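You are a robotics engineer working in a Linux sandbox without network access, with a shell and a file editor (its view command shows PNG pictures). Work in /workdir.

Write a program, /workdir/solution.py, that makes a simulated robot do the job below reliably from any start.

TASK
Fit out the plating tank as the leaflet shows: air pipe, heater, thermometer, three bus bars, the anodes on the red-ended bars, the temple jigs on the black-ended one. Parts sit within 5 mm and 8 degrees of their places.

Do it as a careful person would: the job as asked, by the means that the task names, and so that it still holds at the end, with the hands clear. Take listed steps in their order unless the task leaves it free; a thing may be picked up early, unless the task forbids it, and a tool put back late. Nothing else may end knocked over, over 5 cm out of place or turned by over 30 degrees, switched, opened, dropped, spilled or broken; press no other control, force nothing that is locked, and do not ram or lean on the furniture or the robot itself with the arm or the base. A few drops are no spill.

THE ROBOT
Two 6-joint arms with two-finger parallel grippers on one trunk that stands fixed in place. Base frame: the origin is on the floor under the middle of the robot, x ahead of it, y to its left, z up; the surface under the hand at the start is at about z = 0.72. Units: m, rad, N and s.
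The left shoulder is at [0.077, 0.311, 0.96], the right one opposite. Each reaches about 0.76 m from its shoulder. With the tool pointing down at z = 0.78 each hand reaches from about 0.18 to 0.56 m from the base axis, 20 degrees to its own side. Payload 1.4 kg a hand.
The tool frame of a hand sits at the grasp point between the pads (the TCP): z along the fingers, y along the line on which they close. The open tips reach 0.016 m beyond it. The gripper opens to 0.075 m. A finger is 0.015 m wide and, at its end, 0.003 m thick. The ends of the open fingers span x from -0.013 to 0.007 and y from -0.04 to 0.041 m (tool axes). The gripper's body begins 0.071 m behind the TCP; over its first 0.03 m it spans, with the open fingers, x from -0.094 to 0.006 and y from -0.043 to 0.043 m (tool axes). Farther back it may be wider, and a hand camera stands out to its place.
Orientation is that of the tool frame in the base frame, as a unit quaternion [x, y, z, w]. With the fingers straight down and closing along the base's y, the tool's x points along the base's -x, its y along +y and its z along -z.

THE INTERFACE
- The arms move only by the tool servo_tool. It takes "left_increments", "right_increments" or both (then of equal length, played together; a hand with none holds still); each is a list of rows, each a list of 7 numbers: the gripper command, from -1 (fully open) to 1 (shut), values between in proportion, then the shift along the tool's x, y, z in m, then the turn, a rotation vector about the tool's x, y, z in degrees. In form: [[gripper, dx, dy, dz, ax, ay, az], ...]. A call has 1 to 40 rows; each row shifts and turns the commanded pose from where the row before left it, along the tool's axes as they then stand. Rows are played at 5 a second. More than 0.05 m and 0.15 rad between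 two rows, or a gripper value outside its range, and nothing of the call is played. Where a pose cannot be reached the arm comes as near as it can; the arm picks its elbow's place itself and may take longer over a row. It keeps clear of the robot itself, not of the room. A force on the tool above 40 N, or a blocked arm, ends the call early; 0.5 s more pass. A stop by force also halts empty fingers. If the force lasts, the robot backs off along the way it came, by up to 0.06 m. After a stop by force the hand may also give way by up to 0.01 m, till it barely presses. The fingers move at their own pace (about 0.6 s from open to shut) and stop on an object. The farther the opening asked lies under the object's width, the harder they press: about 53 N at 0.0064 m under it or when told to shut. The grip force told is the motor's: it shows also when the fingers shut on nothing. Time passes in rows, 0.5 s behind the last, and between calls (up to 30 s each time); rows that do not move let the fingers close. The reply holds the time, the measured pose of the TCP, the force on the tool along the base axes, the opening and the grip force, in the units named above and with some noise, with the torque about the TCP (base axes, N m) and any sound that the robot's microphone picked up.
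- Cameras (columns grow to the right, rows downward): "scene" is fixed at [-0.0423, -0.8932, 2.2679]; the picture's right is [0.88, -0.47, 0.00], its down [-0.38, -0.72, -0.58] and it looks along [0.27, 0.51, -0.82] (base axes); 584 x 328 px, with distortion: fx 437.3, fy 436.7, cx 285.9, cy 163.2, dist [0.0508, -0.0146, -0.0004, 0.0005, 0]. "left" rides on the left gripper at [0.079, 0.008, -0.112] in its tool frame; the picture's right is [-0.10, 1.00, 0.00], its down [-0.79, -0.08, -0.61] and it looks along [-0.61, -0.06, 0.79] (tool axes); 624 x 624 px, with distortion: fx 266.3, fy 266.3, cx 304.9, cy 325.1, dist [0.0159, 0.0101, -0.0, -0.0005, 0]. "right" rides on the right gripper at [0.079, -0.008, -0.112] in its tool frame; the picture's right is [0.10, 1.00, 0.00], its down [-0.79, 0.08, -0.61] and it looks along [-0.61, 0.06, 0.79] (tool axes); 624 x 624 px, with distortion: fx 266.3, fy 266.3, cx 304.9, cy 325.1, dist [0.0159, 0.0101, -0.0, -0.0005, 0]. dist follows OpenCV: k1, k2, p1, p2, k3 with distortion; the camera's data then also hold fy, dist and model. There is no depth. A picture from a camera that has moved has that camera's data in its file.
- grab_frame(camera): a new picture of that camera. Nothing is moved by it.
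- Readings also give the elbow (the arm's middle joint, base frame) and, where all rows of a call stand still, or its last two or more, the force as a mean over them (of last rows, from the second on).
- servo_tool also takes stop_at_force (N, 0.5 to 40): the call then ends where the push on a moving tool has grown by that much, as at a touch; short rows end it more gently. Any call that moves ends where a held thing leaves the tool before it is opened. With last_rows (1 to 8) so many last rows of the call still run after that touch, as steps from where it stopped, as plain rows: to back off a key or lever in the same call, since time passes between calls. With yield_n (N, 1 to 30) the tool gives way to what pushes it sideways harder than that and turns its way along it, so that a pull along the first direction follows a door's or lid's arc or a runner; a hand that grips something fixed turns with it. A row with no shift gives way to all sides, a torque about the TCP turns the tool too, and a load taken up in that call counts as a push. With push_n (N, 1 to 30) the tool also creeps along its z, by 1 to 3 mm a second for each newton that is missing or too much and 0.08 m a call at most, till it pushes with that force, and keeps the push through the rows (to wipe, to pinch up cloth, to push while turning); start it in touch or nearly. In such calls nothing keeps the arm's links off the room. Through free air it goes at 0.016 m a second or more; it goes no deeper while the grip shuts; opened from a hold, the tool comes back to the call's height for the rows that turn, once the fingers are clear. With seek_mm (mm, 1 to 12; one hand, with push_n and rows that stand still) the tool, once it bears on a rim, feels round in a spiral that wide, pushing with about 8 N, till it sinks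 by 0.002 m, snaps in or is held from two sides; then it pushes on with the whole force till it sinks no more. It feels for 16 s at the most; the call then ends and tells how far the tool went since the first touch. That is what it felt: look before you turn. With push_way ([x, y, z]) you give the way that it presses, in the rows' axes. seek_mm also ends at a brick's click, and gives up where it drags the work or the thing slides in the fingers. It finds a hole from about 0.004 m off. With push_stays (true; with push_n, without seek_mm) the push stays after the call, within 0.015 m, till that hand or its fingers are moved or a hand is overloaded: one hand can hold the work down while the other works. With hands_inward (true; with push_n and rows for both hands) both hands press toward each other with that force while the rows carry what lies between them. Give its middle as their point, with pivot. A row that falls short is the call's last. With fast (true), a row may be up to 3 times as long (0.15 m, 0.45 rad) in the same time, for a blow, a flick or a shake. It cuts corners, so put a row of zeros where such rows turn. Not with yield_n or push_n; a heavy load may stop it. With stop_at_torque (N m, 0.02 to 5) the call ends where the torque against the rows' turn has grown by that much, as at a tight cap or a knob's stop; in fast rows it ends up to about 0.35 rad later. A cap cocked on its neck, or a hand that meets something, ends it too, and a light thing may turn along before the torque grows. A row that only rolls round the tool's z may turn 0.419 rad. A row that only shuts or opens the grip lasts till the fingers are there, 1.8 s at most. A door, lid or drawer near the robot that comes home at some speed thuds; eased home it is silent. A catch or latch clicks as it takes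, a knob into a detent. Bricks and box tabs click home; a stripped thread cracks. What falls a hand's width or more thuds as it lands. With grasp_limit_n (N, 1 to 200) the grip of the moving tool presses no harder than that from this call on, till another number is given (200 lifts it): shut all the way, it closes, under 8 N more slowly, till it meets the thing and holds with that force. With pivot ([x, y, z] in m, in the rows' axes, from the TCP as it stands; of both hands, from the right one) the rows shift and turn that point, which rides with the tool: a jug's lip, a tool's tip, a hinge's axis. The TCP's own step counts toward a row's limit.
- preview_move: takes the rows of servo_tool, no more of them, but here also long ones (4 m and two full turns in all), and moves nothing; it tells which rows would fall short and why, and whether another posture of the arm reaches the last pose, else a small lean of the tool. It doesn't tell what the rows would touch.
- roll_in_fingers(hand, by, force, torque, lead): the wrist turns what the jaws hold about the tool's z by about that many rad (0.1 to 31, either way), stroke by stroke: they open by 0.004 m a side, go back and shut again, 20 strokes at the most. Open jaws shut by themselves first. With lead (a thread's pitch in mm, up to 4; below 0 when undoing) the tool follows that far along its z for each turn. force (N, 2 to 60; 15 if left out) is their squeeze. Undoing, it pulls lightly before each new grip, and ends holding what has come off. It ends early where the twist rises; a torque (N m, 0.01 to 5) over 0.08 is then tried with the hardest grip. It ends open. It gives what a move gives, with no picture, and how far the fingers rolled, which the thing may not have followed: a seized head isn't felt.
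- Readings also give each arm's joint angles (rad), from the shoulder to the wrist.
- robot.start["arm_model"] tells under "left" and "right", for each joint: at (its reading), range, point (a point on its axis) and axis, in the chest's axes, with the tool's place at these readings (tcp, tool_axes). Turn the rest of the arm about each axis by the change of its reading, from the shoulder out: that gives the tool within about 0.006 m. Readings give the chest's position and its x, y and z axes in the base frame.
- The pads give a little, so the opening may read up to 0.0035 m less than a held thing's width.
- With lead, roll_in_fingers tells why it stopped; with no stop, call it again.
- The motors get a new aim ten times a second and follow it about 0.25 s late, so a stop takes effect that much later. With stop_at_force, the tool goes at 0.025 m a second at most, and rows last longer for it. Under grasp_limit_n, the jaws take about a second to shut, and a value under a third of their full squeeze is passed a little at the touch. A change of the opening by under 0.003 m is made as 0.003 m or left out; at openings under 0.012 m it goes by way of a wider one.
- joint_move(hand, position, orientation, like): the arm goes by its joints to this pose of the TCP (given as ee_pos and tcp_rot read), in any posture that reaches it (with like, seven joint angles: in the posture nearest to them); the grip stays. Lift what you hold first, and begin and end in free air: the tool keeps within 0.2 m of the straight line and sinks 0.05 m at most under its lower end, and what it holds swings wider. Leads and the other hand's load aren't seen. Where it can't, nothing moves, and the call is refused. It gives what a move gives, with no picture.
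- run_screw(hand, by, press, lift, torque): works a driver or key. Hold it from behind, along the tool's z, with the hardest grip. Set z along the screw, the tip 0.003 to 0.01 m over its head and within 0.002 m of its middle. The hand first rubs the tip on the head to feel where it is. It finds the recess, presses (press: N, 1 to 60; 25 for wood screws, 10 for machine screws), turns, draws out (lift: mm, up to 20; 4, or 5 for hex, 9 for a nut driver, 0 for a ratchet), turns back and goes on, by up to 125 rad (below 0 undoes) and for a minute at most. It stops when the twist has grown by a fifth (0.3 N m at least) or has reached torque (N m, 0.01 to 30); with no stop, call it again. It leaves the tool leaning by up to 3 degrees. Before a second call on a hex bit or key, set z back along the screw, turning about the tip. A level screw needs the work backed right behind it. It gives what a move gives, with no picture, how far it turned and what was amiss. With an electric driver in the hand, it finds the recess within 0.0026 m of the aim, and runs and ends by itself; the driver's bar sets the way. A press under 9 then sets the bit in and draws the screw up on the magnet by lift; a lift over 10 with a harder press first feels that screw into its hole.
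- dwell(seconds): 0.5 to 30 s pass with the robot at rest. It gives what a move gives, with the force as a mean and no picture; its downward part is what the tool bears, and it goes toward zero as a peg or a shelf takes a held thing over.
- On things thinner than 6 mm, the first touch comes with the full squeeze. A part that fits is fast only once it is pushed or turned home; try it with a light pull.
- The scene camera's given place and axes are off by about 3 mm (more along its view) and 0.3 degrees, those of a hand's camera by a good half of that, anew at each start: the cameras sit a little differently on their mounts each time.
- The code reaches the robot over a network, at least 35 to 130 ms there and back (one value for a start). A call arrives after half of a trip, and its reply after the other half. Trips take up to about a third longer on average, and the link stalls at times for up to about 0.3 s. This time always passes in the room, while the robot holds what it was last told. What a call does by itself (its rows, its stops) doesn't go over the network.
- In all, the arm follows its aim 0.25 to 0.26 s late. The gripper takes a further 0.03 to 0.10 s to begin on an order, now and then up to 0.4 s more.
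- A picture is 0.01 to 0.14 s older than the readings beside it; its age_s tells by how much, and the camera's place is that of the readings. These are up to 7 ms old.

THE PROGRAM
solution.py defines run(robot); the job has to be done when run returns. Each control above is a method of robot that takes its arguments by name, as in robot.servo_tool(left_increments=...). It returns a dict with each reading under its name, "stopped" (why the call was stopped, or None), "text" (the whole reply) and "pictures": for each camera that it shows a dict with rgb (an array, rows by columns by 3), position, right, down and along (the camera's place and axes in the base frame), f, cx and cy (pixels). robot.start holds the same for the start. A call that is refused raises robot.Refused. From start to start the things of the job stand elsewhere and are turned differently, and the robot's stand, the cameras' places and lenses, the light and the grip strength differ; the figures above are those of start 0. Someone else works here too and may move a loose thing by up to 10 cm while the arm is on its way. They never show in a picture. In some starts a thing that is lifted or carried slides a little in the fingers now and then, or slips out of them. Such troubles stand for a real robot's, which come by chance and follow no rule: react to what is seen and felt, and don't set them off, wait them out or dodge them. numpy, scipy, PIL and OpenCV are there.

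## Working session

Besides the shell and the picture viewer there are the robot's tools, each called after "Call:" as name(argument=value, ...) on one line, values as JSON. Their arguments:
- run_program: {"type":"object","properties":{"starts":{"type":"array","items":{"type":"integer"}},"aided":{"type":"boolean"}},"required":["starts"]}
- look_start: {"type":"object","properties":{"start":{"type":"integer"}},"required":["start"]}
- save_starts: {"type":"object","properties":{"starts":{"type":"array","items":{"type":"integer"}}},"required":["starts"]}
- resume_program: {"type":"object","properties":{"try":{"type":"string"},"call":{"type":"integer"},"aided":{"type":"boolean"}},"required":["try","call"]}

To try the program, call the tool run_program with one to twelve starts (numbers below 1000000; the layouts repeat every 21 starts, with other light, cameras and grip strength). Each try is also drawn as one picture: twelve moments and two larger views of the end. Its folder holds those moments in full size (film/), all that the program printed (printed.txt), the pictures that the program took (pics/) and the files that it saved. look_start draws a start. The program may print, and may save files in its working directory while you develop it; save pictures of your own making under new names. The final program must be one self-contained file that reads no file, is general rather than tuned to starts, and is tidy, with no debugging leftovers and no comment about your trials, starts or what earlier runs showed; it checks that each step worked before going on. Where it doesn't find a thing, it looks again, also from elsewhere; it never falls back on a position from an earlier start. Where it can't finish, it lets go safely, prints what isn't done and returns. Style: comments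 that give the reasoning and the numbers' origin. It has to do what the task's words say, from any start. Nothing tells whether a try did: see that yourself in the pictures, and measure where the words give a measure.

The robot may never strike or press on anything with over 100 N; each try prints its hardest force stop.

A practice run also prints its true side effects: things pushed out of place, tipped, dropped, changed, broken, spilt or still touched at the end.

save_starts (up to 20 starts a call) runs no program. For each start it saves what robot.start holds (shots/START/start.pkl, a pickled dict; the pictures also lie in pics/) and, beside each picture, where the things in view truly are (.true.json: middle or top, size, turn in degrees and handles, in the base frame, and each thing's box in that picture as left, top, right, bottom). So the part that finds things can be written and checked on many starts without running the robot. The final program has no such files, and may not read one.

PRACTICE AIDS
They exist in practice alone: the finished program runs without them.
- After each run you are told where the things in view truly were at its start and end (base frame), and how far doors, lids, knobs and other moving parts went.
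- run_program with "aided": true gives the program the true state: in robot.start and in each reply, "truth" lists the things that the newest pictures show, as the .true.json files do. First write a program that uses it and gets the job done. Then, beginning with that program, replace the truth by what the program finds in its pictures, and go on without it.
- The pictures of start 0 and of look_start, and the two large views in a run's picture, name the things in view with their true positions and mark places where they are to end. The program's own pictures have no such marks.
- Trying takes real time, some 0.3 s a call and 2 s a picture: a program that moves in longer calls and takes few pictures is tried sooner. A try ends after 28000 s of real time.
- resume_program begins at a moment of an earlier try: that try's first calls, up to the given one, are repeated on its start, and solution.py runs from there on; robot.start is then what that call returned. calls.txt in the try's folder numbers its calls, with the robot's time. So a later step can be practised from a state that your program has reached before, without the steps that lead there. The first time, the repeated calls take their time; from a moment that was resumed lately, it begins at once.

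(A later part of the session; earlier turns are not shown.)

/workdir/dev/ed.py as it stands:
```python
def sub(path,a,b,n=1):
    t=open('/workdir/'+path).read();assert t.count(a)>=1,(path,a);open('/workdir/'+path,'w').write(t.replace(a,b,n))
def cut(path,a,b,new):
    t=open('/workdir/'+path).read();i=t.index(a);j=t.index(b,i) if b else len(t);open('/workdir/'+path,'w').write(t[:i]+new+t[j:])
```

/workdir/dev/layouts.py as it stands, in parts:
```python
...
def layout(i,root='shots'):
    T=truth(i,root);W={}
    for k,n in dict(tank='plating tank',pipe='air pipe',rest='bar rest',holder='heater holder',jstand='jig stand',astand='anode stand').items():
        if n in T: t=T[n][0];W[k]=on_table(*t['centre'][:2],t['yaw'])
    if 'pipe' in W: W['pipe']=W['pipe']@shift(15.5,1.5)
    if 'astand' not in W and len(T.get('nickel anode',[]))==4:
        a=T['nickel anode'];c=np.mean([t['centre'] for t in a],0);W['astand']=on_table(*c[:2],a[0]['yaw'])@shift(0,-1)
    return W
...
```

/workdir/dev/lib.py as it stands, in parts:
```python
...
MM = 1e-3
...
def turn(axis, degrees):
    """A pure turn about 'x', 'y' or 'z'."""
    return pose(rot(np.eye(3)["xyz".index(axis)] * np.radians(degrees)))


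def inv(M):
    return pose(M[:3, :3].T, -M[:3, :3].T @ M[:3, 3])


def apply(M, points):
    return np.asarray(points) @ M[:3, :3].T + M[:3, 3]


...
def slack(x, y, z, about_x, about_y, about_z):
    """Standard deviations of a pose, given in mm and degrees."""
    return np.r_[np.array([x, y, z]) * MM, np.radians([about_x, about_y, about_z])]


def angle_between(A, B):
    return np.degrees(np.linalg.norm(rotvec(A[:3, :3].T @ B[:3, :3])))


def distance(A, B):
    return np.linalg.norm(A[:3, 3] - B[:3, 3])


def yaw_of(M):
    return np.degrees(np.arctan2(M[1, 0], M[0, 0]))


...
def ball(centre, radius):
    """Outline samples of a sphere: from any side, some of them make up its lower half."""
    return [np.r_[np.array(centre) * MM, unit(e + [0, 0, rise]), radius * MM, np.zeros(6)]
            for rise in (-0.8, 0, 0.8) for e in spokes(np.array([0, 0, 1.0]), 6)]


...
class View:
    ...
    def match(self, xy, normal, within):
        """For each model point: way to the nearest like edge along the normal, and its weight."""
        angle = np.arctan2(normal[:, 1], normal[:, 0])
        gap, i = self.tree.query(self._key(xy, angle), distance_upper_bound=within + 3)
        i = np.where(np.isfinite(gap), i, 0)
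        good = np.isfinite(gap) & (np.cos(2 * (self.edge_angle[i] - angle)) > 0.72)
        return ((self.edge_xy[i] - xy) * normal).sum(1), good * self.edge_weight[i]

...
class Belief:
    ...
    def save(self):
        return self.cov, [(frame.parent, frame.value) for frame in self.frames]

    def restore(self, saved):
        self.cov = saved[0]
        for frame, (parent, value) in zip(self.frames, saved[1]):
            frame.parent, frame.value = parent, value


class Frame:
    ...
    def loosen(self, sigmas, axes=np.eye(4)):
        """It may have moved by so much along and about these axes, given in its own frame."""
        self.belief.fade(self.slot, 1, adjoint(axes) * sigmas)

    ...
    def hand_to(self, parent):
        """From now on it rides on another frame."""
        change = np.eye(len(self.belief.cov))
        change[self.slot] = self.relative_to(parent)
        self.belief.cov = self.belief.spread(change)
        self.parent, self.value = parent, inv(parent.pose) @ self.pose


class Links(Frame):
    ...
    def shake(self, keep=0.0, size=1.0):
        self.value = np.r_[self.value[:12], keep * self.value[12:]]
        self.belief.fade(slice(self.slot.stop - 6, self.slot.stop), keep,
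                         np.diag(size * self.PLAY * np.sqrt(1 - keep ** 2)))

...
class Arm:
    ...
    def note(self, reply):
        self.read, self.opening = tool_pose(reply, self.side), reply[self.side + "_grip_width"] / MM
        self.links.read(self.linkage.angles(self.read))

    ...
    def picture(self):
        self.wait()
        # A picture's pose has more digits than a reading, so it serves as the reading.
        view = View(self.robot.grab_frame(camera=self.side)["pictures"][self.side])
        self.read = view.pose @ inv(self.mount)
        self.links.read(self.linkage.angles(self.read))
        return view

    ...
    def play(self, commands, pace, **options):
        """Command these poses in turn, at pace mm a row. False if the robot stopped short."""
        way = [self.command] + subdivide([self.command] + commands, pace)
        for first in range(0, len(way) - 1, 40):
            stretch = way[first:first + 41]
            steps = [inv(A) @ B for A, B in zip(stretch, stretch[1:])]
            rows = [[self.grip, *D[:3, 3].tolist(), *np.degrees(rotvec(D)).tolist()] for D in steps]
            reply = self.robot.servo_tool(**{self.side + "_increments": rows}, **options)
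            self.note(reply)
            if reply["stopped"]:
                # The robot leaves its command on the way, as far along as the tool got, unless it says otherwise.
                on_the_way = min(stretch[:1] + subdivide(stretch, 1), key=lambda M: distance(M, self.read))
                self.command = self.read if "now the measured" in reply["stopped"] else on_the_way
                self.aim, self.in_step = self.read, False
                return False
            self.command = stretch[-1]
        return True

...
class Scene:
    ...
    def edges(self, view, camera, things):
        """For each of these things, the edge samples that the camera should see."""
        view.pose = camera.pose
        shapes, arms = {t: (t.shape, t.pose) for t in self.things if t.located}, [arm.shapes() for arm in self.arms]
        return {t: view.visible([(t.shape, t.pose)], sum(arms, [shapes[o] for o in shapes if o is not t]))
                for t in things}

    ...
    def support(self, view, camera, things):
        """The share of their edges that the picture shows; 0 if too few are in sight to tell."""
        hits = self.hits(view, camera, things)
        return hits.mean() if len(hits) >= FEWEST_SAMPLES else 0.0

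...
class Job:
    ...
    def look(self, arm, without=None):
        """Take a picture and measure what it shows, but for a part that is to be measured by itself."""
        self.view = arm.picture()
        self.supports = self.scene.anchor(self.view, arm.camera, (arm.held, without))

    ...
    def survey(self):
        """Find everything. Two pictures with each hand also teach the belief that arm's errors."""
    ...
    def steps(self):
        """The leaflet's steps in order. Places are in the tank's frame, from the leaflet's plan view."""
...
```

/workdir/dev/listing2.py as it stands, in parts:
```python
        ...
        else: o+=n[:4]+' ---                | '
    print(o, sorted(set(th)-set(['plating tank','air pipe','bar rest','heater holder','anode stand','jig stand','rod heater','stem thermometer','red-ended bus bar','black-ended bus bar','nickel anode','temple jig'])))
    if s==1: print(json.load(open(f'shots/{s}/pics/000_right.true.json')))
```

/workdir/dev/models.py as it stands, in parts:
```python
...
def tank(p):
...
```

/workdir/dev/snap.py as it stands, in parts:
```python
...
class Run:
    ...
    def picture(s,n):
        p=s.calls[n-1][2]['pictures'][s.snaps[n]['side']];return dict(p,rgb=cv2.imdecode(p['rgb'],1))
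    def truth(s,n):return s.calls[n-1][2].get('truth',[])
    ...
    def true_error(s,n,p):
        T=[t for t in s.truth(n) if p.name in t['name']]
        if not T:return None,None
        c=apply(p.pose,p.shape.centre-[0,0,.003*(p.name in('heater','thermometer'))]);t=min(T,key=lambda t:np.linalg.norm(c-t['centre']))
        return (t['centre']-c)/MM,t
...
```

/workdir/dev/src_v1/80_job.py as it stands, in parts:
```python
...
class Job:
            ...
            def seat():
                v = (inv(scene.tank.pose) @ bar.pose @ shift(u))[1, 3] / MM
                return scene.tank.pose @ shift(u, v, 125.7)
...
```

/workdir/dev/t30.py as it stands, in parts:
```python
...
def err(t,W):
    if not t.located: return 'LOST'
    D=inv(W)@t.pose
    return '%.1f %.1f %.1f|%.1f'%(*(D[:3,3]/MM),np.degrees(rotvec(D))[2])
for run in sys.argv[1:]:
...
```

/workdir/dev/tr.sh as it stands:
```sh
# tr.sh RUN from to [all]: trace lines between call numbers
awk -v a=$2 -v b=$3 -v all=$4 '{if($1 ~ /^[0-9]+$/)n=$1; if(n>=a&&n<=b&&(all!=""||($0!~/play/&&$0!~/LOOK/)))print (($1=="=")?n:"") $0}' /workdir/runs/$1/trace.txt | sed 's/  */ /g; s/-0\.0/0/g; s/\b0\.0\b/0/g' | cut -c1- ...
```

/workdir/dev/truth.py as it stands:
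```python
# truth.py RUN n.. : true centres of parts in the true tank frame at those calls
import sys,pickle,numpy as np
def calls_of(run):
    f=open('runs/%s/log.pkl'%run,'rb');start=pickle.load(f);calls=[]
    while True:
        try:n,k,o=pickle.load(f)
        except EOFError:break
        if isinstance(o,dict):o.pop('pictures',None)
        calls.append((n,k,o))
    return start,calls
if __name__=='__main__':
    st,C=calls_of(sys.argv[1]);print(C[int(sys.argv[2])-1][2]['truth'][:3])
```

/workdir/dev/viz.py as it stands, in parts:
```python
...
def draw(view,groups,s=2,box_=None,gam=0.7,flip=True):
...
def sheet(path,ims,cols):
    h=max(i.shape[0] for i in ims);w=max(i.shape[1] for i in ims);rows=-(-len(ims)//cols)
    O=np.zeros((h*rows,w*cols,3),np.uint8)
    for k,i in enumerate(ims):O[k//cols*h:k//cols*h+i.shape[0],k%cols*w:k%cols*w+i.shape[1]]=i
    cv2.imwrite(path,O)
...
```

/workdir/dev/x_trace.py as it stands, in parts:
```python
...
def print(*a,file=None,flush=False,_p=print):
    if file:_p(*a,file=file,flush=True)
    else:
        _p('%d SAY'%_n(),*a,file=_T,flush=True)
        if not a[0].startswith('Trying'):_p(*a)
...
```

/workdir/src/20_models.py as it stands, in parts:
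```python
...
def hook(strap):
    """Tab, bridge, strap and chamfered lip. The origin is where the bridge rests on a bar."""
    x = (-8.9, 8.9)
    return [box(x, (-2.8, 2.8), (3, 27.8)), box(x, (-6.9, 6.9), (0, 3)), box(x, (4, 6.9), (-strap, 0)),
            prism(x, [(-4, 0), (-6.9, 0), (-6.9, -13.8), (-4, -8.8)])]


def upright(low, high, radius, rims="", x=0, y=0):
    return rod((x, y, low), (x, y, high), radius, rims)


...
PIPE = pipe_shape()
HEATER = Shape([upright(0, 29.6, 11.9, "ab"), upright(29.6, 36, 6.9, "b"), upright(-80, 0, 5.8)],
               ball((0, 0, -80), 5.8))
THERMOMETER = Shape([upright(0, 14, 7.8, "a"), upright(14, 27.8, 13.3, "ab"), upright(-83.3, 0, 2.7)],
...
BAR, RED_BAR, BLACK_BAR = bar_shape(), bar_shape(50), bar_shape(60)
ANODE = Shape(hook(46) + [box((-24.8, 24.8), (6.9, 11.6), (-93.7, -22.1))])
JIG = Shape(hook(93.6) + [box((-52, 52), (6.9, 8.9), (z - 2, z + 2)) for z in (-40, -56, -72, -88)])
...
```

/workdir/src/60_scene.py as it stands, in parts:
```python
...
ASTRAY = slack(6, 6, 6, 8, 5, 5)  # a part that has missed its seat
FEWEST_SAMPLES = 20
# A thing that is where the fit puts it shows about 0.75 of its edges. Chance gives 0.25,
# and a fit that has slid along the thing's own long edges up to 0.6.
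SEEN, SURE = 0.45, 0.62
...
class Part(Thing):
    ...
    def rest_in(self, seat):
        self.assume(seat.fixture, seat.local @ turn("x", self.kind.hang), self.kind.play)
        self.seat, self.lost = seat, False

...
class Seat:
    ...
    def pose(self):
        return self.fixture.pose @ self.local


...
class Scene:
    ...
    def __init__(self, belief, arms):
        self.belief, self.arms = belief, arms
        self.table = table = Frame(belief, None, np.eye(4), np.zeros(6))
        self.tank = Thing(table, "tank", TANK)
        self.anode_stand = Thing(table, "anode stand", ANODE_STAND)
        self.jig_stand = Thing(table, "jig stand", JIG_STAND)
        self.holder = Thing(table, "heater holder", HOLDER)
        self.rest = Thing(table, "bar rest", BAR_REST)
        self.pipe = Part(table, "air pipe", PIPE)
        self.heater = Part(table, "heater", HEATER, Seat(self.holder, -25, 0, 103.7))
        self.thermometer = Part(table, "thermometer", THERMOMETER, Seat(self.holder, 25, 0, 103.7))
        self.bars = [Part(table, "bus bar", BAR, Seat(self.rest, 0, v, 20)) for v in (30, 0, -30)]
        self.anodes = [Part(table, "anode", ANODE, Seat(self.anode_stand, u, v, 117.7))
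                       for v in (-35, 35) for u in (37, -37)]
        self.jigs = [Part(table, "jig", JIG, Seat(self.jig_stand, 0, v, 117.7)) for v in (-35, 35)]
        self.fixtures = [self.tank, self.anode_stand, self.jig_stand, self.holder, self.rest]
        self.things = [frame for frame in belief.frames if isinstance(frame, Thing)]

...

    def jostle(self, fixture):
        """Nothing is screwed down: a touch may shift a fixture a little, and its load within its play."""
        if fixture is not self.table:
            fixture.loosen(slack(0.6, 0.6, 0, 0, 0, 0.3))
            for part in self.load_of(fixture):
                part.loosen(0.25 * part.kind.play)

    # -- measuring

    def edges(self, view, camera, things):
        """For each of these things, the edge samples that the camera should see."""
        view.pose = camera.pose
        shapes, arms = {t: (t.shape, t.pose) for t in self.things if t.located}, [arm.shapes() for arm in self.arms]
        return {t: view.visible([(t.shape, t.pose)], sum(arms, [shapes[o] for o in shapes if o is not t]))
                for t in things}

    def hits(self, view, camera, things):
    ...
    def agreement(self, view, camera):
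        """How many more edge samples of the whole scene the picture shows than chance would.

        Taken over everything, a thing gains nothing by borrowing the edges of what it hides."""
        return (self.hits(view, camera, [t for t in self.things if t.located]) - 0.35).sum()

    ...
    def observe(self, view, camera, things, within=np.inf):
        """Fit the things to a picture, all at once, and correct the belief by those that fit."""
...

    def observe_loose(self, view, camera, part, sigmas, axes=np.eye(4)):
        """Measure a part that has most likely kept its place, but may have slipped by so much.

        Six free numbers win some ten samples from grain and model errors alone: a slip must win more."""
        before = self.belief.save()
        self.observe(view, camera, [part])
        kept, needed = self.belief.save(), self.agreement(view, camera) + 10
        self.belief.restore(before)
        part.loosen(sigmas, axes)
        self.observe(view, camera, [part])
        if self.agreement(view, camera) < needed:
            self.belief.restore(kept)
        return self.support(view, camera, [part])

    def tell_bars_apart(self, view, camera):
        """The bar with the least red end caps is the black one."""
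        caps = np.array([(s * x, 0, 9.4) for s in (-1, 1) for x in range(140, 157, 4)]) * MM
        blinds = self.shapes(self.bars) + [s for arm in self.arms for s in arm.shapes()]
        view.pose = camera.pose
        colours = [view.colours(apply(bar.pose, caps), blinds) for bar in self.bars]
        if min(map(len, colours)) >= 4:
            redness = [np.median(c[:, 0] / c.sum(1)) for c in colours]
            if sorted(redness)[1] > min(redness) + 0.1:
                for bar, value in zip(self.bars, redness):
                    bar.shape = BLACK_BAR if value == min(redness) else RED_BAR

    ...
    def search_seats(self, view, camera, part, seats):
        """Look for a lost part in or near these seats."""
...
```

```bash
cd /workdir && cp -r src dev/src_v3 && python3 - <<'P'
import sys;sys.path.insert(0,'dev')
from ed import *
sub('src/20_models.py','(-6.9, -13.8)','(-6.9, -13.6)')
sub('src/20_models.py','(6.9, 11.6), (-93.7, -22.1)','(6.9, 11.9), (-93.7, -22.2)')
sub('src/20_models.py','upright(-80, 0, 5.8)],\n               ball((0, 0, -80), 5.8))','upright(-80, 0, 5.9)],\n               ball((0, 0, -80), 5.9))')
cut('src/60_scene.py','    def observe_loose','    def tell_bars_apart','''    def observe_loose(self, view, camera, part, *slips):
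        """Measure a part that has most likely kept its place. False if it should show and does not.

        It may have slipped in one of these ways (sigmas, axes), the simplest first. A freer
        fit always wins some edges from grain and model errors, so it has to win clearly."""
        before = self.belief.save()
        self.observe(view, camera, [part])
        hits = self.hits(view, camera, [part])
        if len(hits) < 2 * FEWEST_SAMPLES:  # it is behind something
            return True
        for sigmas, axes in slips:
            if hits.mean() > SURE:
                break
            kept, needed = self.belief.save(), self.agreement(view, camera) + 10 + 0.1 * len(hits)
            self.belief.restore(before)
            part.loosen(sigmas, axes)
            self.observe(view, camera, [part])
            if self.agreement(view, camera) < needed:
                self.belief.restore(kept)
            hits = self.hits(view, camera, [part])
        return hits.mean() > SEEN - 0.1

    def observe_resting(self, view, camera, part):
        return self.observe_loose(view, camera, part, (ASTRAY, np.eye(4)))

    def observe_held(self, view, arm):
        part = arm.held
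        at_pads = pose(p=inv(part.value)[:3, 3])
        return self.observe_loose(view, arm.camera, part, (SLIDE, at_pads), (SWING, inv(part.value)))

''')
sub('src/60_scene.py','FEWEST_SAMPLES = 20\n','''SLIDE = slack(0.7, 0.7, 9, 1.3, 1.3, 0.3)  # a part that slips sinks between the pads
SWING = slack(6, 0.2, 6, 1, 7, 1)  # one that is knocked turns between them; in the tool's axes
FEWEST_SAMPLES = 20
''')
sub('src/60_scene.py','''    # -- measuring
''','''    def take(self, arm, part, skew):
        fixture, part.value = part.parent, part.value @ turn("x", skew)
        part.hand_to(arm.hand)
        part.loosen(slack(0.5, 1.2, 0.5, 1.5, 1, 1.5), inv(part.value))  # the pads centre it and square it up
        arm.held, arm.first_hold = part, part.value
        self.jostle(fixture)

    def leave(self, arm, seat):
        self.jostle(seat.fixture)
        arm.held.rest_in(seat)
        arm.held = None
        arm.links.shake(size=2)

    # -- measuring
''')
P
bash dev/build.sh; cat > dev/seq.py <<'P'
# seq.py TAG RUN.. : replays the pictures of recorded runs through the present belief code
from snap import *
import re,time
class Rep:
    class Refused(Exception):pass
    def __init__(s,R):s.R=R;s.start=R.start;s.n=0
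    def __getattr__(s,name):
        def call(**k):
            n,kk,o=s.R.calls[s.n];s.n+=1;assert n==name,(s.n,n,name)
            if name=='grab_frame':o=dict(o,pictures={kk['camera']:s.R.picture(s.n)})
            return o
        return call
NAMES={'tank':'plating tank','anode stand':'anode','jig stand':'jig'}
def seq(run,out,upto=1e9,hook=None):
    R=Run(run);rb=Rep(R);j=Job(rb);S=j.scene;j.survey();F=j.belief.frames;steps=j.steps()
    seats=[s.seat for s in steps]+[p.home for p in S.things if getattr(p,'home',None)]
    names={};n=0;audit=1e9;finds=[]
    for l in open('/workdir/runs/%s/trace.txt'%run):
        w=l.split()
        if w[0].isdigit():n=int(w[0])
        if w[0]=='=':names.setdefault(n,re.match(r'\s*= ([a-z ]+) [\dTF]',l).group(1))
        if 'AUDIT' in l:audit=n
        if 'FOUND' in l:finds.append(n)
    since=0;far=False
    while rb.n<min(len(R.calls),upto):
        name,k,o=R.calls[rb.n]
        if name!='dwell':
            rb.n+=1
            if isinstance(o,dict):
                side=k.get('hand') or [x for x in k if 'incr' in x][0].split('_')[0];arm=j.left if side=='left' else j.right;arm.note(o)
                far|=len(k.get(side+'_increments',[]))>4
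            continue
        n=rb.n+2
        if n not in R.snaps:rb.n+=1;continue
        d=R.snaps[n];arm=j.left if d['side']=='left' else j.right
        if arm.held is None and d['arms'][arm is j.right][2] is not None:
            i=d['arms'][arm is j.right][2];p=F[i]
            S.take(arm,p,min(p.kind.skews,key=lambda a:angle_between(inv(arm.hand.pose)@p.pose@turn('x',a),d['frames'][i][1])));since=0
        elif arm.held and d['arms'][arm is j.right][2] is None:
            p=arm.held;par,val,lost=d['frames'][F.index(p)]
            if lost:p.hand_to(S.table);p.lost=True;arm.held=None
            else:S.leave(arm,min((s for s in seats if s.fixture is F[par]),key=lambda s:distance(s.local,val)))
        elif arm.held:
            since+=1;p=arm.held
            if since==1:arm.links.shake(size=2);p.loosen(slack(0.5,0.2,0.5,0.5,1,0.5),inv(p.value))
            elif far:p.loosen(slack(0.3,0.1,0.3,0.3,0.5,0.3),inv(p.value))
        far=False;part=arm.held;isaudit=audit<n<audit+10
        if not part and n in names and not isaudit:
            part=min((t for t in S.things if t.name==names[n] and t.located),key=lambda t:np.linalg.norm((apply(t.pose,t.kind.grips[0][:3,3])-arm.hand.pose[:3,3])*[1,1,.2]))
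        j.look(arm,part)
        if n in finds:
            p=[t for t in S.things if t.lost][0];S.search_seats(j.view,arm.camera,p,[p.seat]);continue
        if hook:hook(j,arm,n,part)
        for p in [s.part for s in steps] if isaudit else [part] if part else []:
            if p is arm.held and arm.opening<2:continue
            v0=p.value;ok=S.observe_held(j.view,arm) if p is arm.held else S.observe_resting(j.view,arm.camera,p)
            e,t=R.true_error(n,p)
            if e is None:continue
            loc=inv(S.tank.pose)@p.pose;near=abs(loc[0,3])<.14 and abs(loc[1,3])<.09
            T=[x for x in R.truth(n) if x['name']=='plating tank']
            if near and T:e=e-(T[0]['centre']-apply(S.tank.pose,S.tank.shape.centre))/MM
            e=S.tank.pose[:3,:3].T@e
            h=S.hits(j.view,arm.camera,[p]);dy=(t['yaw']-yaw_of(p.pose)+90)%180-90
            print(run[9:],n,p.name.replace(' ','_'),'audit' if isaudit else 'held' if arm.held else 'rest','tank' if near and T else 'away',
                  '%.0f'%(loc[2,3]/MM-118),int(ok),len(h),'%.2f'%(h.mean() if len(h) else 0),'%.1f %.1f %.1f'%tuple(e),'%.1f %.1f'%(t['tilt']-np.degrees(np.arccos(min(1,p.pose[2,2]))),dy),
                  '%.1f %.1f'%(distance(v0,p.value)/MM,angle_between(v0,p.value)),file=out,flush=True)
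    return j
if __name__=='__main__':
    for run in sys.argv[2:]:seq(run,open('/workdir/m/seq_%s_%s.txt'%(sys.argv[1],run),'w'))
P
cat > dev/seqstat.py <<'P'
import sys,glob,numpy as np,collections
L=[l.split() for f in sorted(glob.glob('/workdir/m/seq_%s_*.txt'%sys.argv[1])) for l in open(f)]
G=collections.defaultdict(list)
for w in L:G[w[2],w[3],w[4]].append([float(x) for x in w[8:14]])
for k in sorted(G):
    a=np.array(G[k])
    if k[2]=='tank':print('%-12s %-5s %s n%3d sup %.2f mean'%(*k,len(a),a[:,0].mean()),np.round(a[:,1:].mean(0),1),'sd',np.round(a[:,1:].std(0),1),'max',np.round(np.abs(a[:,1:]).max(0),1))
print('run n part state where z ok N sup eu ev ez etilt eyaw moved turned')
lim=float(sys.argv[2]) if sys.argv[2:] else 2.5
for w in L:
    if w[6]=='0' or float(w[14])>2.5 or float(w[15])>3 or (w[4]=='tank' and max(abs(float(x)) for x in w[9:12])>lim):print(*w)
P
cat > dev/seqall.sh <<'P'
cd /workdir; export OMP_NUM_THREADS=1; T=$1; shift; rm -f m/seq_${T}_*; printf '%s\n' "$@" | xargs -P2 -n1 python3 dev/seq.py $T 2>&1 | tail -20
P
time bash dev/seqall.sh a 018_start{0,2,4,5,7,8,10,12}; python3 dev/seqstat.py a
```

```text
air_pipe     audit tank n 14 sup 0.68 mean [-0.1  0.2  0.2 -0.2 -0.3] sd [0.5 0.4 0.1 0.  0.3] max [1.1 0.7 0.3 0.2 0.8]
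air_pipe     held  tank n 42 sup 0.80 mean [ 0.1 -0.5 -0.1  0.1  0. ] sd [0.5 0.5 0.4 0.4 0.5] max [1.1 1.2 1.1 0.9 1.1]
air_pipe     rest  tank n  8 sup 0.72 mean [-0.2  0.2  0.  -0.2  0.2] sd [0.5 0.7 0.1 0.3 0.4] max [0.9 1.5 0.1 0.9 0.8]
anode        audit tank n 56 sup 0.66 mean [-0.1 -0.2  0.1 -0.1 -0. ] sd [0.6 0.5 0.3 0.2 0.4] max [1.4 1.3 1.  1.1 0.9]
anode        held  tank n245 sup 0.73 mean [-0.1  0.2 -0.3  0.   0.1] sd [0.5 0.9 0.5 0.9 0.3] max [ 2.7  7.9  2.8 10.4  1.1]
anode        rest  tank n 73 sup 0.72 mean [-0.2  0.2  0.1  1.   0. ] sd [0.5 0.8 0.5 0.6 0.4] max [1.1 2.  2.  2.7 1. ]
bus_bar      audit tank n 42 sup 0.79 mean [ 0.3  0.2  0.1 -1.8 -0.1] sd [0.9 0.4 0.2 0.5 0.4] max [2.2 0.7 0.4 2.8 0.7]
bus_bar      held  tank n120 sup 0.73 mean [-0.3  0.  -0.1  0.4 -0. ] sd [0.6 0.5 0.9 2.3 0.4] max [2.4 1.8 3.8 8.8 1.7]
bus_bar      rest  tank n 37 sup 0.81 mean [-0.2 -0.   0.6  0.4 -0. ] sd [1.2 0.5 1.2 3.7 0.4] max [ 3.9  0.9  5.3 12.3  0.9]
heater       audit tank n 14 sup 0.71 mean [-0.2  0.4  0.3 -0.3  1.7] sd [0.5 0.5 0.4 0.3 2.3] max [0.9 1.8 1.6 1.2 6.8]
heater       held  tank n 43 sup 0.75 mean [-0.  -0.2  0.1 -0.1  0.1] sd [0.4 0.6 0.3 0.5 0.4] max [1.1 1.4 0.6 0.9 1.4]
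heater       rest  tank n  8 sup 0.71 mean [ 0.4  0.5 -0.  -0.5  0.5] sd [0.6 0.4 0.1 0.2 1.4] max [1.4 1.1 0.2 0.7 3.2]
jig          audit tank n 28 sup 0.59 mean [-0.1 -0.3  0.1  0.1 -0.1] sd [0.4 0.5 0.2 0.3 0.4] max [0.8 1.2 0.4 1.  0.9]
jig          held  tank n147 sup 0.78 mean [-0.1 -0.6  0.1 -0.   0.1] sd [0.4 0.6 0.4 0.5 0.3] max [1.  1.7 1.7 0.9 0.7]
jig          rest  tank n 19 sup 0.76 mean [-0.2 -0.2  0.2  0.2 -0.2] sd [0.4 0.5 0.1 0.4 0.4] max [0.6 1.1 0.4 1.5 0.9]
thermometer  audit tank n 14 sup 0.79 mean [-0.2 -0.4  1.8 -0.7  1. ] sd [0.6 0.4 0.1 0.1 3.7] max [1.1 1.1 1.9 0.9 9.8]
thermometer  held  tank n 40 sup 0.70 mean [0.1 0.1 1.6 0.1 0.3] sd [0.4 0.7 0.3 0.6 0.6] max [1.1 1.3 2.6 1.2 2.5]
thermometer  rest  tank n  8 sup 0.67 mean [-0.4  0.4  1.6 -0.4 -0.2] sd [0.4 0.4 0.1 0.2 1.1] max [1.  1.2 1.8 0.8 1.9]
run n part state where z ok N sup eu ev ez etilt eyaw moved turned
0 262 thermometer held tank 108 1 133 0.56 0.2 1.3 2.6 -0.6 1.4 0.1 0.1
0 472 bus_bar held away -54 1 182 0.81 -1.1 1.0 -0.7 0.4 0.1 0.8 5.6
0 507 bus_bar rest tank -0 1 372 0.85 -0.9 0.3 0.3 -3.3 0.4 1.4 3.3
10 311 bus_bar held away -67 1 206 0.81 -0.3 2.1 0.6 -1.8 0.3 11.9 2.3
10 575 bus_bar rest tank -0 1 372 0.83 1.9 0.4 0.4 -3.8 0.1 2.8 3.9
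10 858 anode held tank 9 1 88 0.86 -0.7 7.9 -1.1 -10.4 0.5 1.3 10.6
10 875 anode held tank 112 1 236 0.73 0.2 1.1 0.1 -2.8 0.3 2.3 7.9
10 1095 jig rest away 15 1 501 0.78 0.9 -0.8 -15.2 -0.8 -0.1 15.2 0.9
10 1129 jig held away 106 1 600 0.79 0.7 0.5 -1.2 0.0 0.2 15.3 0.6
12 238 thermometer held away 68 1 136 0.65 -0.7 1.8 1.2 1.0 -4.8 14.0 2.5
12 515 bus_bar held tank -0 1 193 0.76 0.7 0.6 1.2 8.5 0.2 2.7 3.5
12 543 bus_bar held tank 18 1 217 0.72 -0.6 1.1 0.1 8.2 -0.1 1.7 5.5
12 649 bus_bar held tank 7 1 195 0.79 -1.1 0.1 -0.1 -0.2 0.2 0.9 4.1
12 755 bus_bar held tank 9 1 183 0.72 -1.0 -0.6 -3.6 1.1 0.8 4.1 1.4
12 764 bus_bar held tank 57 1 183 0.66 -0.8 -0.3 -3.4 -3.0 0.4 0.2 0.2
12 771 bus_bar held tank 50 1 183 0.71 -0.7 -0.5 -3.3 -3.0 0.2 0.2 0.1
12 779 bus_bar held tank 21 1 182 0.72 -0.8 -0.3 -3.6 -2.8 0.2 0.2 0.1
12 788 bus_bar held tank 4 1 184 0.75 -1.4 -0.6 -3.8 -2.4 0.1 0.4 1.3
12 796 bus_bar rest tank -0 1 363 0.84 -1.9 0.4 0.3 -3.0 -0.2 0.6 3.1
12 1128 anode held away 107 1 241 0.72 0.2 1.4 -0.2 0.8 -0.5 1.2 6.0
12 1179 anode rest away 0 1 207 0.82 -0.3 0.5 -0.2 0.1 0.0 11.8 0.6
2 385 bus_bar held away -98 1 174 0.87 -1.2 0.5 -0.3 1.0 0.3 0.6 3.8
2 509 bus_bar rest tank -0 1 365 0.72 2.2 0.5 0.4 -0.3 -0.2 2.6 0.3
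2 635 anode rest tank 8 1 116 0.63 0.6 0.5 0.4 1.5 -0.0 3.0 0.3
2 663 anode held tank 9 1 97 0.80 -0.3 0.3 -0.7 0.8 0.5 2.6 1.1
2 789 anode held tank 29 1 138 0.78 0.1 4.4 0.7 -4.2 0.4 2.0 4.5
2 801 anode held tank 21 1 106 0.83 0.3 4.2 0.4 -3.4 0.3 0.3 0.5
2 827 anode held tank 114 1 255 0.57 -2.7 -1.8 2.5 0.7 -0.2 0.3 0.2
2 835 anode held tank 95 1 227 0.62 -1.9 -2.7 2.8 -0.9 0.1 0.1 0.1
4 373 bus_bar held away -98 1 226 0.81 2.0 1.2 0.4 -0.4 0.2 3.0 0.9
4 419 bus_bar rest tank -0 1 353 0.85 0.7 0.3 0.2 -0.1 -0.6 2.8 0.2
4 447 bus_bar held away -98 1 235 0.78 2.8 0.4 -0.1 0.5 0.2 2.4 3.3
4 491 bus_bar rest tank -0 1 359 0.76 -0.3 0.6 0.3 -0.4 -0.5 2.6 0.5
4 1034 jig held away 1 1 608 0.85 0.5 0.4 -0.9 -0.5 0.1 2.7 0.2
5 339 bus_bar rest tank -0 1 359 0.76 -3.9 0.8 5.3 12.3 0.1 1.9 2.7
5 347 bus_bar rest tank -0 1 380 0.75 -2.6 0.8 5.3 11.9 0.0 1.2 0.4
5 350 bus_bar rest tank 3 1 362 0.80 1.0 0.7 2.0 9.2 0.1 4.9 2.8
5 486 bus_bar rest tank -0 1 350 0.83 -2.7 -0.5 0.2 -0.1 0.4 0.8 0.0
5 1035 jig rest away 2 1 604 0.64 0.1 1.6 -2.2 0.3 1.5 3.2 0.8
7 302 bus_bar held away -98 1 181 0.80 -0.4 0.5 0.0 1.6 -0.5 0.4 4.2
7 577 anode rest tank 10 1 121 0.77 0.3 2.0 -2.0 0.4 -0.0 3.0 0.9
7 1057 anode rest away 2 1 179 0.69 0.2 1.5 -1.9 2.0 0.9 12.3 2.7
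7 1408 jig rest tank 8 1 131 0.73 -0.5 0.0 0.3 0.5 -0.4 3.0 1.0
8 491 bus_bar rest tank -0 1 372 0.84 0.3 0.9 0.4 -3.6 0.8 1.7 3.7
real	5m52.082s
user	10m45.620s
sys	0m12.214s
```

```bash
cd /workdir && cat > dev/t34.py <<'P'
import sys;sys.path.insert(0,'dev')
from truth import *
for s in (0,2,4,5,7,8,10,12):
    st,C=calls_of('018_start%d'%s);last={};out={}
    for n,(nm,k,o) in enumerate(C,1):
        if nm!='grab_frame':continue
        for t in o.get('truth',[]):
            if t['name'] in('rod heater','stem thermometer','plating tank'):
                v=t['yaw'] if 'tank' not in t['name'] else (t['yaw'],*t['centre'][:2])
                if last.get(t['name'])!=v:out.setdefault(t['name'],[]).append('%d:%s'%(n,v));last[t['name']]=v
    print(s)
    for k in out:print('  ',k[-6:],' '.join(out[k]).replace('.0',''))
P
python3 dev/t34.py; t(){ echo "-- $1"; bash dev/tr.sh 018_start$1 $2 $3 $4| grep -v LOOK | sed 's/ sd\[[^]]*\]//; s/play1 at//; s/ grip\[.*\] true/ true/' | cut -c1-120; }; t 5 300 420; t 5 322 339 all; t 12 480 600
```

```text
0
   g tank 6:(-92, 0.54, -045)
   heater 6:-73 141:-94 148:-92 162:-93 169:-92 185:-91
   ometer 6:-73 234:-72 254:-93 278:-94
2
   g tank 6:(-85, 0.568, -096)
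   heater 6:-61 132:-62 151:-88 175:-87
   ometer 6:-61 222:-62 241:-85 285:-86
4
   g tank 6:(-97, 0.566, -066)
   heater 6:-75 138:-97
   ometer 6:-75 226:-76 229:-97 236:-96 273:-97
5
   g tank 6:(-95, 0.551, -099)
   heater 6:-120 132:-96 168:-95 331:-94 381:-93
   ometer 6:-120 203:-119 223:-96 247:-95 378:-96
7
   g tank 6:(-90, 0.593, -086) 918:(-90, 0.593, -087)
   heater 6:-104 140:-90 147:-89 1347:-88
   ometer 6:-104 227:-103 230:-90 237:-89
8
   g tank 6:(-97, 0.553, -085)
   heater 6:-82 142:-97 150:-96
   ometer 6:-82 215:-83 231:-82 234:-97 241:-96 248:-97 269:-98
10
   g tank 6:(-95, 0.567, -0.101)
   heater 6:-86 142:-95 149:-96 156:-95
   ometer 6:-86 230:-85 233:-94
12
   g tank 6:(-89, 0.553, -079) 525:(-91, 0.549, -082)
   heater 6:-83 130:-82 146:-83 149:-88 164:-87 185:-86 525:-84
   ometer 6:-83 238:-88 246:-85 271:-84 321:-82 337:-81 340:-90 363:-91 375:-88 525:-79 543:-81
-- 5
303 = bus bar 0.86 true[1.6 -0.9 -0.4] tilt 1
303 PUT bus bar tank u 0 v 48 lean 16
307 = bus bar 0.77 seat[0.5 -4.3 57.7][15.5 -0.7 -0.2] true[0.4 -1.6 0.4] tilt 15
314 = bus bar 0.77 seat[0.6 -2.2 44.0][15.8 -0.7 0.1] true[0.3 -1.2 0.2] tilt 15
322 = bus bar 0.80 seat[1.3 -0.8 20.8][15.2 -1.7 0.1] true[0.9 0.6 0.3] tilt 15
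331 = bus bar 0.80 seat[-2.3 -1.0 4.9][16.2 -2.2 0.5] true[0.8 0 0.2] tilt 17
339 = bus bar 0.83 seat[-5.2 -2.1 2.6][2.8 -1.3 0.3] true[1.9 -2.8 2.6] tilt 15
344 PICK bus bar right az 180 tilt 25 lean 16
347 = bus bar 0.83 true[2.0 -2.2 2.1] tilt 15
350 = bus bar 0.80 true[1.7 -2.1 1.8] tilt 15
361 = bus bar 0.88 true[1.5 -0.3 0.4] tilt 15
369 = bus bar 0.78 true[0.8 0.1 0.1] tilt 22
378 = bus bar 0.78 true[0.5 0.7 -0.7] tilt 22
378 PUT bus bar tank u 0 v 48 lean 16
381 = bus bar 0.78 seat[-0.5 -8.9 56.2][14.9 -0.5 0.4] true[1.2 0.3 0] tilt 15
388 = bus bar 0.76 seat[0.4 -1.9 48.0][15.4 -0.3 0] true[0.5 -0.2 0.2] tilt 16
396 = bus bar 0.78 seat[0.4 -2.0 18.2][15.1 -0.4 -0.2] true[0.6 0.8 0] tilt 16
405 = bus bar 0.73 seat[0.1 -1.3 1.6][15.5 -0.5 -0.1] true[0.8 0.6 -0.4] tilt 16
413 = bus bar 0.76 seat[-0.9 0.7 0.1][0.2 0 0] true[0.6 -0.4 0.1] tilt 0
418 PICK bus bar right az 180 tilt 31 lean 4
-- 5
322 = bus bar 0.80 seat[1.3 -0.8 20.8][15.2 -1.7 0.1] true[0.9 0.6 0.3] tilt 15
 323 r  [593 -102 858] miss [-1.5 -0.4 -2.9] [-0.2 1.0 0.2] trim [2.0 0.8 3.0] F [12 4 -3] w 5.8 
 324 r  [595 -100 858] miss [0.6 1.0 -0.2] [0 0.6 0.2] trim [2.7 0.9 4.2] F [-11 -2 -2] w 5.8 
 325 r  [594 -101 856] miss [0 0.5 0.3] [-0.1 0.7 0.3] trim [2.6 0.5 4.2] F [2 1 -1] w 5.8 
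 326 r  [595 -101 855] miss [0.8 0.8 1.6] [0.1 0.5 0.3] trim [2.6 0.4 4.2] F [-0 0 1] w 5.8 
 327 r  [596 -101 854] miss [1.1 0.4 2.8] [0.1 0.3 0.3] trim [2.4 0 3.5] F [1 0 2] w 5.8 
 328 r  [596 -101 850] miss [1.8 0.3 2.5] [0.2 0.1 0.3] trim [1.9 -0.2 2.4] F [2 1 2] w 5.8 
 329 r  [596 -101 848] miss [1.7 0.8 2.7] [0.1 -0.1 0.4] trim [1.2 -0.3 1.4] F [5 2 8] w 5.8 
331 = bus bar 0.80 seat[-2.3 -1.0 4.9][16.2 -2.2 0.5] true[0.8 0 0.2] tilt 17
 332 r  [596 -100 849] miss [0.9 -0.1 1.3] [0 -0.1 0.1] trim [1.2 -0.3 1.4] F [-7 -2 -1] w 5.8 
 333 r play2 at [596 -100 850] miss [0.4 0.4 1.4] [-0.1 0 0.1] trim [1.2 -0.3 1.4] F [0 0 -0] w 21.7 
 334 r  [600 -98 859] miss [3.9 1.9 0.3] [0.4 -1.0 0.1] trim [1.0 -0.5 0.9] F [-2 0 -2] w 21.7 
 335 r  [598 -99 867] miss [2.5 0.9 -0.2] [0.4 -0.9 0] trim [-0.2 -1.3 0.7] F [4 1 -3] w 21.7 
 336 r  [597 -100 876] miss [1.5 0.1 -0.2] [0.4 -0.8 0] trim [-1.2 -1.6 0.8] F [0 2 -3] w 21.7 
 337 r  [597 -100 885] miss [1.1 0.2 -0.1] [0.4 -0.8 0] trim [-1.9 -1.7 0.9] F [1 1 -4] w 21.7 
339 = bus bar 0.83 seat[-5.2 -2.1 2.6][2.8 -1.3 0.3] true[1.9 -2.8 2.6] tilt 15
-- 12
480 = bus bar 0.74 seat[0.8 -2.1 2.1][19.5 -1.1 0.1] true[1.7 2.3 -0.1] tilt 20
488 = bus bar 0.81 seat[0.7 1.5 0.2][6.1 0.4 0.1] true[0.3 2.5 -0.1] tilt 0
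493 PICK bus bar right az 180 tilt 25 lean 20
496 = bus bar 0.83 true[0.3 0 0.4] tilt 0
499 = bus bar 0.78 true[0 -0.7 0.9] tilt 0
509 = bus bar 0.76 true[-1.4 -3.5 2.6] tilt 0
515 = bus bar 0.74 true[1.4 -0.4 0.1] tilt 24
525 = bus bar 0.68 true[1.0 1.6 -0.7] tilt 25
525 PUT bus bar tank u 0 v 48 lean 20
528 = bus bar 0.68 seat[0.6 -8.0 59.7][19.1 0.7 -0.3] true[1.4 2.0 -1.2] tilt 20
535 = bus bar 0.70 seat[-1.7 -2.6 49.1][19.3 0 -0.2] true[1.9 1.9 -0.7] tilt 20
543 = bus bar 0.66 seat[-0.5 -2.1 18.4][19.1 -0.1 -0.3] true[1.4 1.0 -1.0] tilt 20
552 = bus bar 0.69 seat[-0.3 -1.4 3.6][19.2 -0.5 -0.2] true[1.8 1.3 -1.2] tilt 20
560 = bus bar 0.80 seat[-1.1 1.5 -0.6][7.5 0.4 0] true[-0.1 2.0 0.1] tilt 0
567 PICK bus bar right az 180 tilt 28 lean 16
570 = bus bar 0.87 true[-2.6 -5.0 2.9] tilt 0
570 SAY Trying again: the bus bar has been moved.
570 PICK bus bar right az 180 tilt 22 lean 18
573 = bus bar 0.83 true[-3.6 -7.5 5.2] tilt 0
576 = bus bar 0.81 true[-0.5 -0.1 0.1] tilt 0
576 SAY Trying again: the bus bar has been moved.
581 PICK bus bar right az 180 tilt 28 lean 18
584 = bus bar 0.89 true[0.2 0.6 -0.1] tilt 0
587 = bus bar 0.90 true[0.3 0.7 -0.5] tilt 0
589 SAY Trying again: something is in the fingers' way.
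589 PICK bus bar right az 180 tilt 31 lean 6
592 = bus bar 0.90 true[1.3 0.7 -0.1] tilt 0
595 = bus bar 0.85 true[1.2 0.7 -0.1] tilt 0
```

```bash
cd /workdir && cat > dev/t35.py <<'P'
from seq import *
import os
run=sys.argv[1];want=[int(x) for x in sys.argv[2:]];ims=[]
def hook(j,arm,n,p):
    if n in want:
        S=j.scene;b=j.belief.save();S.observe(j.view,arm.camera,[p]);box=(235,280,395,440) if p.name=='anode' else (160,230,470,540);s=4 if p.name=='anode' else 2.06
        g=lambda:S.edges(j.view,arm.camera,[t for t in S.things if t.located]).values()
        ims.append(draw(j.view,[],s,box));ims.append(draw(j.view,g(),s,box));print(n,S.support(j.view,arm.camera,[p]),S.agreement(j.view,arm.camera));j.belief.restore(b)
        S.observe_held(j.view,arm) if arm.held else S.observe_resting(j.view,arm.camera,p)
        ims.append(draw(j.view,g(),s,box));print(n,S.support(j.view,arm.camera,[p]),S.agreement(j.view,arm.camera));j.belief.restore(b)
seq(run,open(os.devnull,'w'),max(want)+1,hook);sheet('v/%s.png'%run,ims,3)
P
export OMP_NUM_THREADS=1; python3 dev/t35.py 018_start10 858 1095 & python3 dev/t35.py 018_start2 789; wait; grep -E "^10 (8[3-7]|10[89]|11[0-2])" m/seq_a_018_start10.txt; python3 -c "
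import cv2,numpy as np
a=cv2.imread('v/018_start10.png');b=cv2.imread('v/018_start2.png');cv2.imwrite('v/a.png',cv2.resize(np.vstack([a,b[:,:a.shape[1]]]),None,fx=.85,fy=.85,interpolation=cv2.INTER_AREA))"
```

```text
789 0.6196308460691313 680.5908814875556
789 0.7763002514303068 704.8948546416159
858 0.6014040701375561 714.6271620203943
858 0.8635628381409827 738.8930950645407
1095 0.5570755091428339 1392.2304331124205
1095 0.7829413870162215 1479.940561794353
10 85 air_pipe held tank -110 1 82 0.82 -0.1 -0.7 -0.1 -0.3 0.4 0.0 0.0
10 833 anode rest tank 8 1 122 0.75 -0.4 1.3 0.6 0.0 0.0 1.6 0.4
10 840 anode rest tank 7 1 133 0.75 -0.5 1.3 0.7 0.3 0.0 0.2 0.2
10 843 anode rest tank 7 1 126 0.74 -0.6 1.3 0.7 0.3 0.0 0.1 0.0
10 853 anode rest tank 8 1 91 0.63 -0.6 1.4 0.6 0.2 0.1 0.1 0.1
10 858 anode held tank 9 1 88 0.86 -0.7 7.9 -1.1 -10.4 0.5 1.3 10.6
10 875 anode held tank 112 1 236 0.73 0.2 1.1 0.1 -2.8 0.3 2.3 7.9
10 878 anode held tank 127 1 236 0.64 -0.0 0.7 0.6 2.2 0.4 0.4 0.2
10 1080 anode held tank 8 1 68 0.85 0.3 0.2 -0.4 -0.3 -0.2 0.0 0.0
10 1088 anode rest tank 8 1 118 0.73 0.4 0.2 0.4 1.2 -0.1 1.5 0.1
10 1095 jig rest away 15 1 501 0.78 0.9 -0.8 -15.2 -0.8 -0.1 15.2 0.9
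10 1098 jig rest away 15 1 533 0.71 0.7 -0.3 -15.9 -0.8 -0.1 0.9 0.0
10 1108 jig rest away 16 1 539 0.74 0.6 -0.2 -16.0 -0.6 -0.1 0.2 0.2
10 1112 jig held away 15 1 492 0.72 1.0 -0.6 -15.8 -0.3 0.0 0.6 0.5
10 1129 jig held away 106 1 600 0.79 0.7 0.5 -1.2 0.0 0.2 15.3 0.6
```

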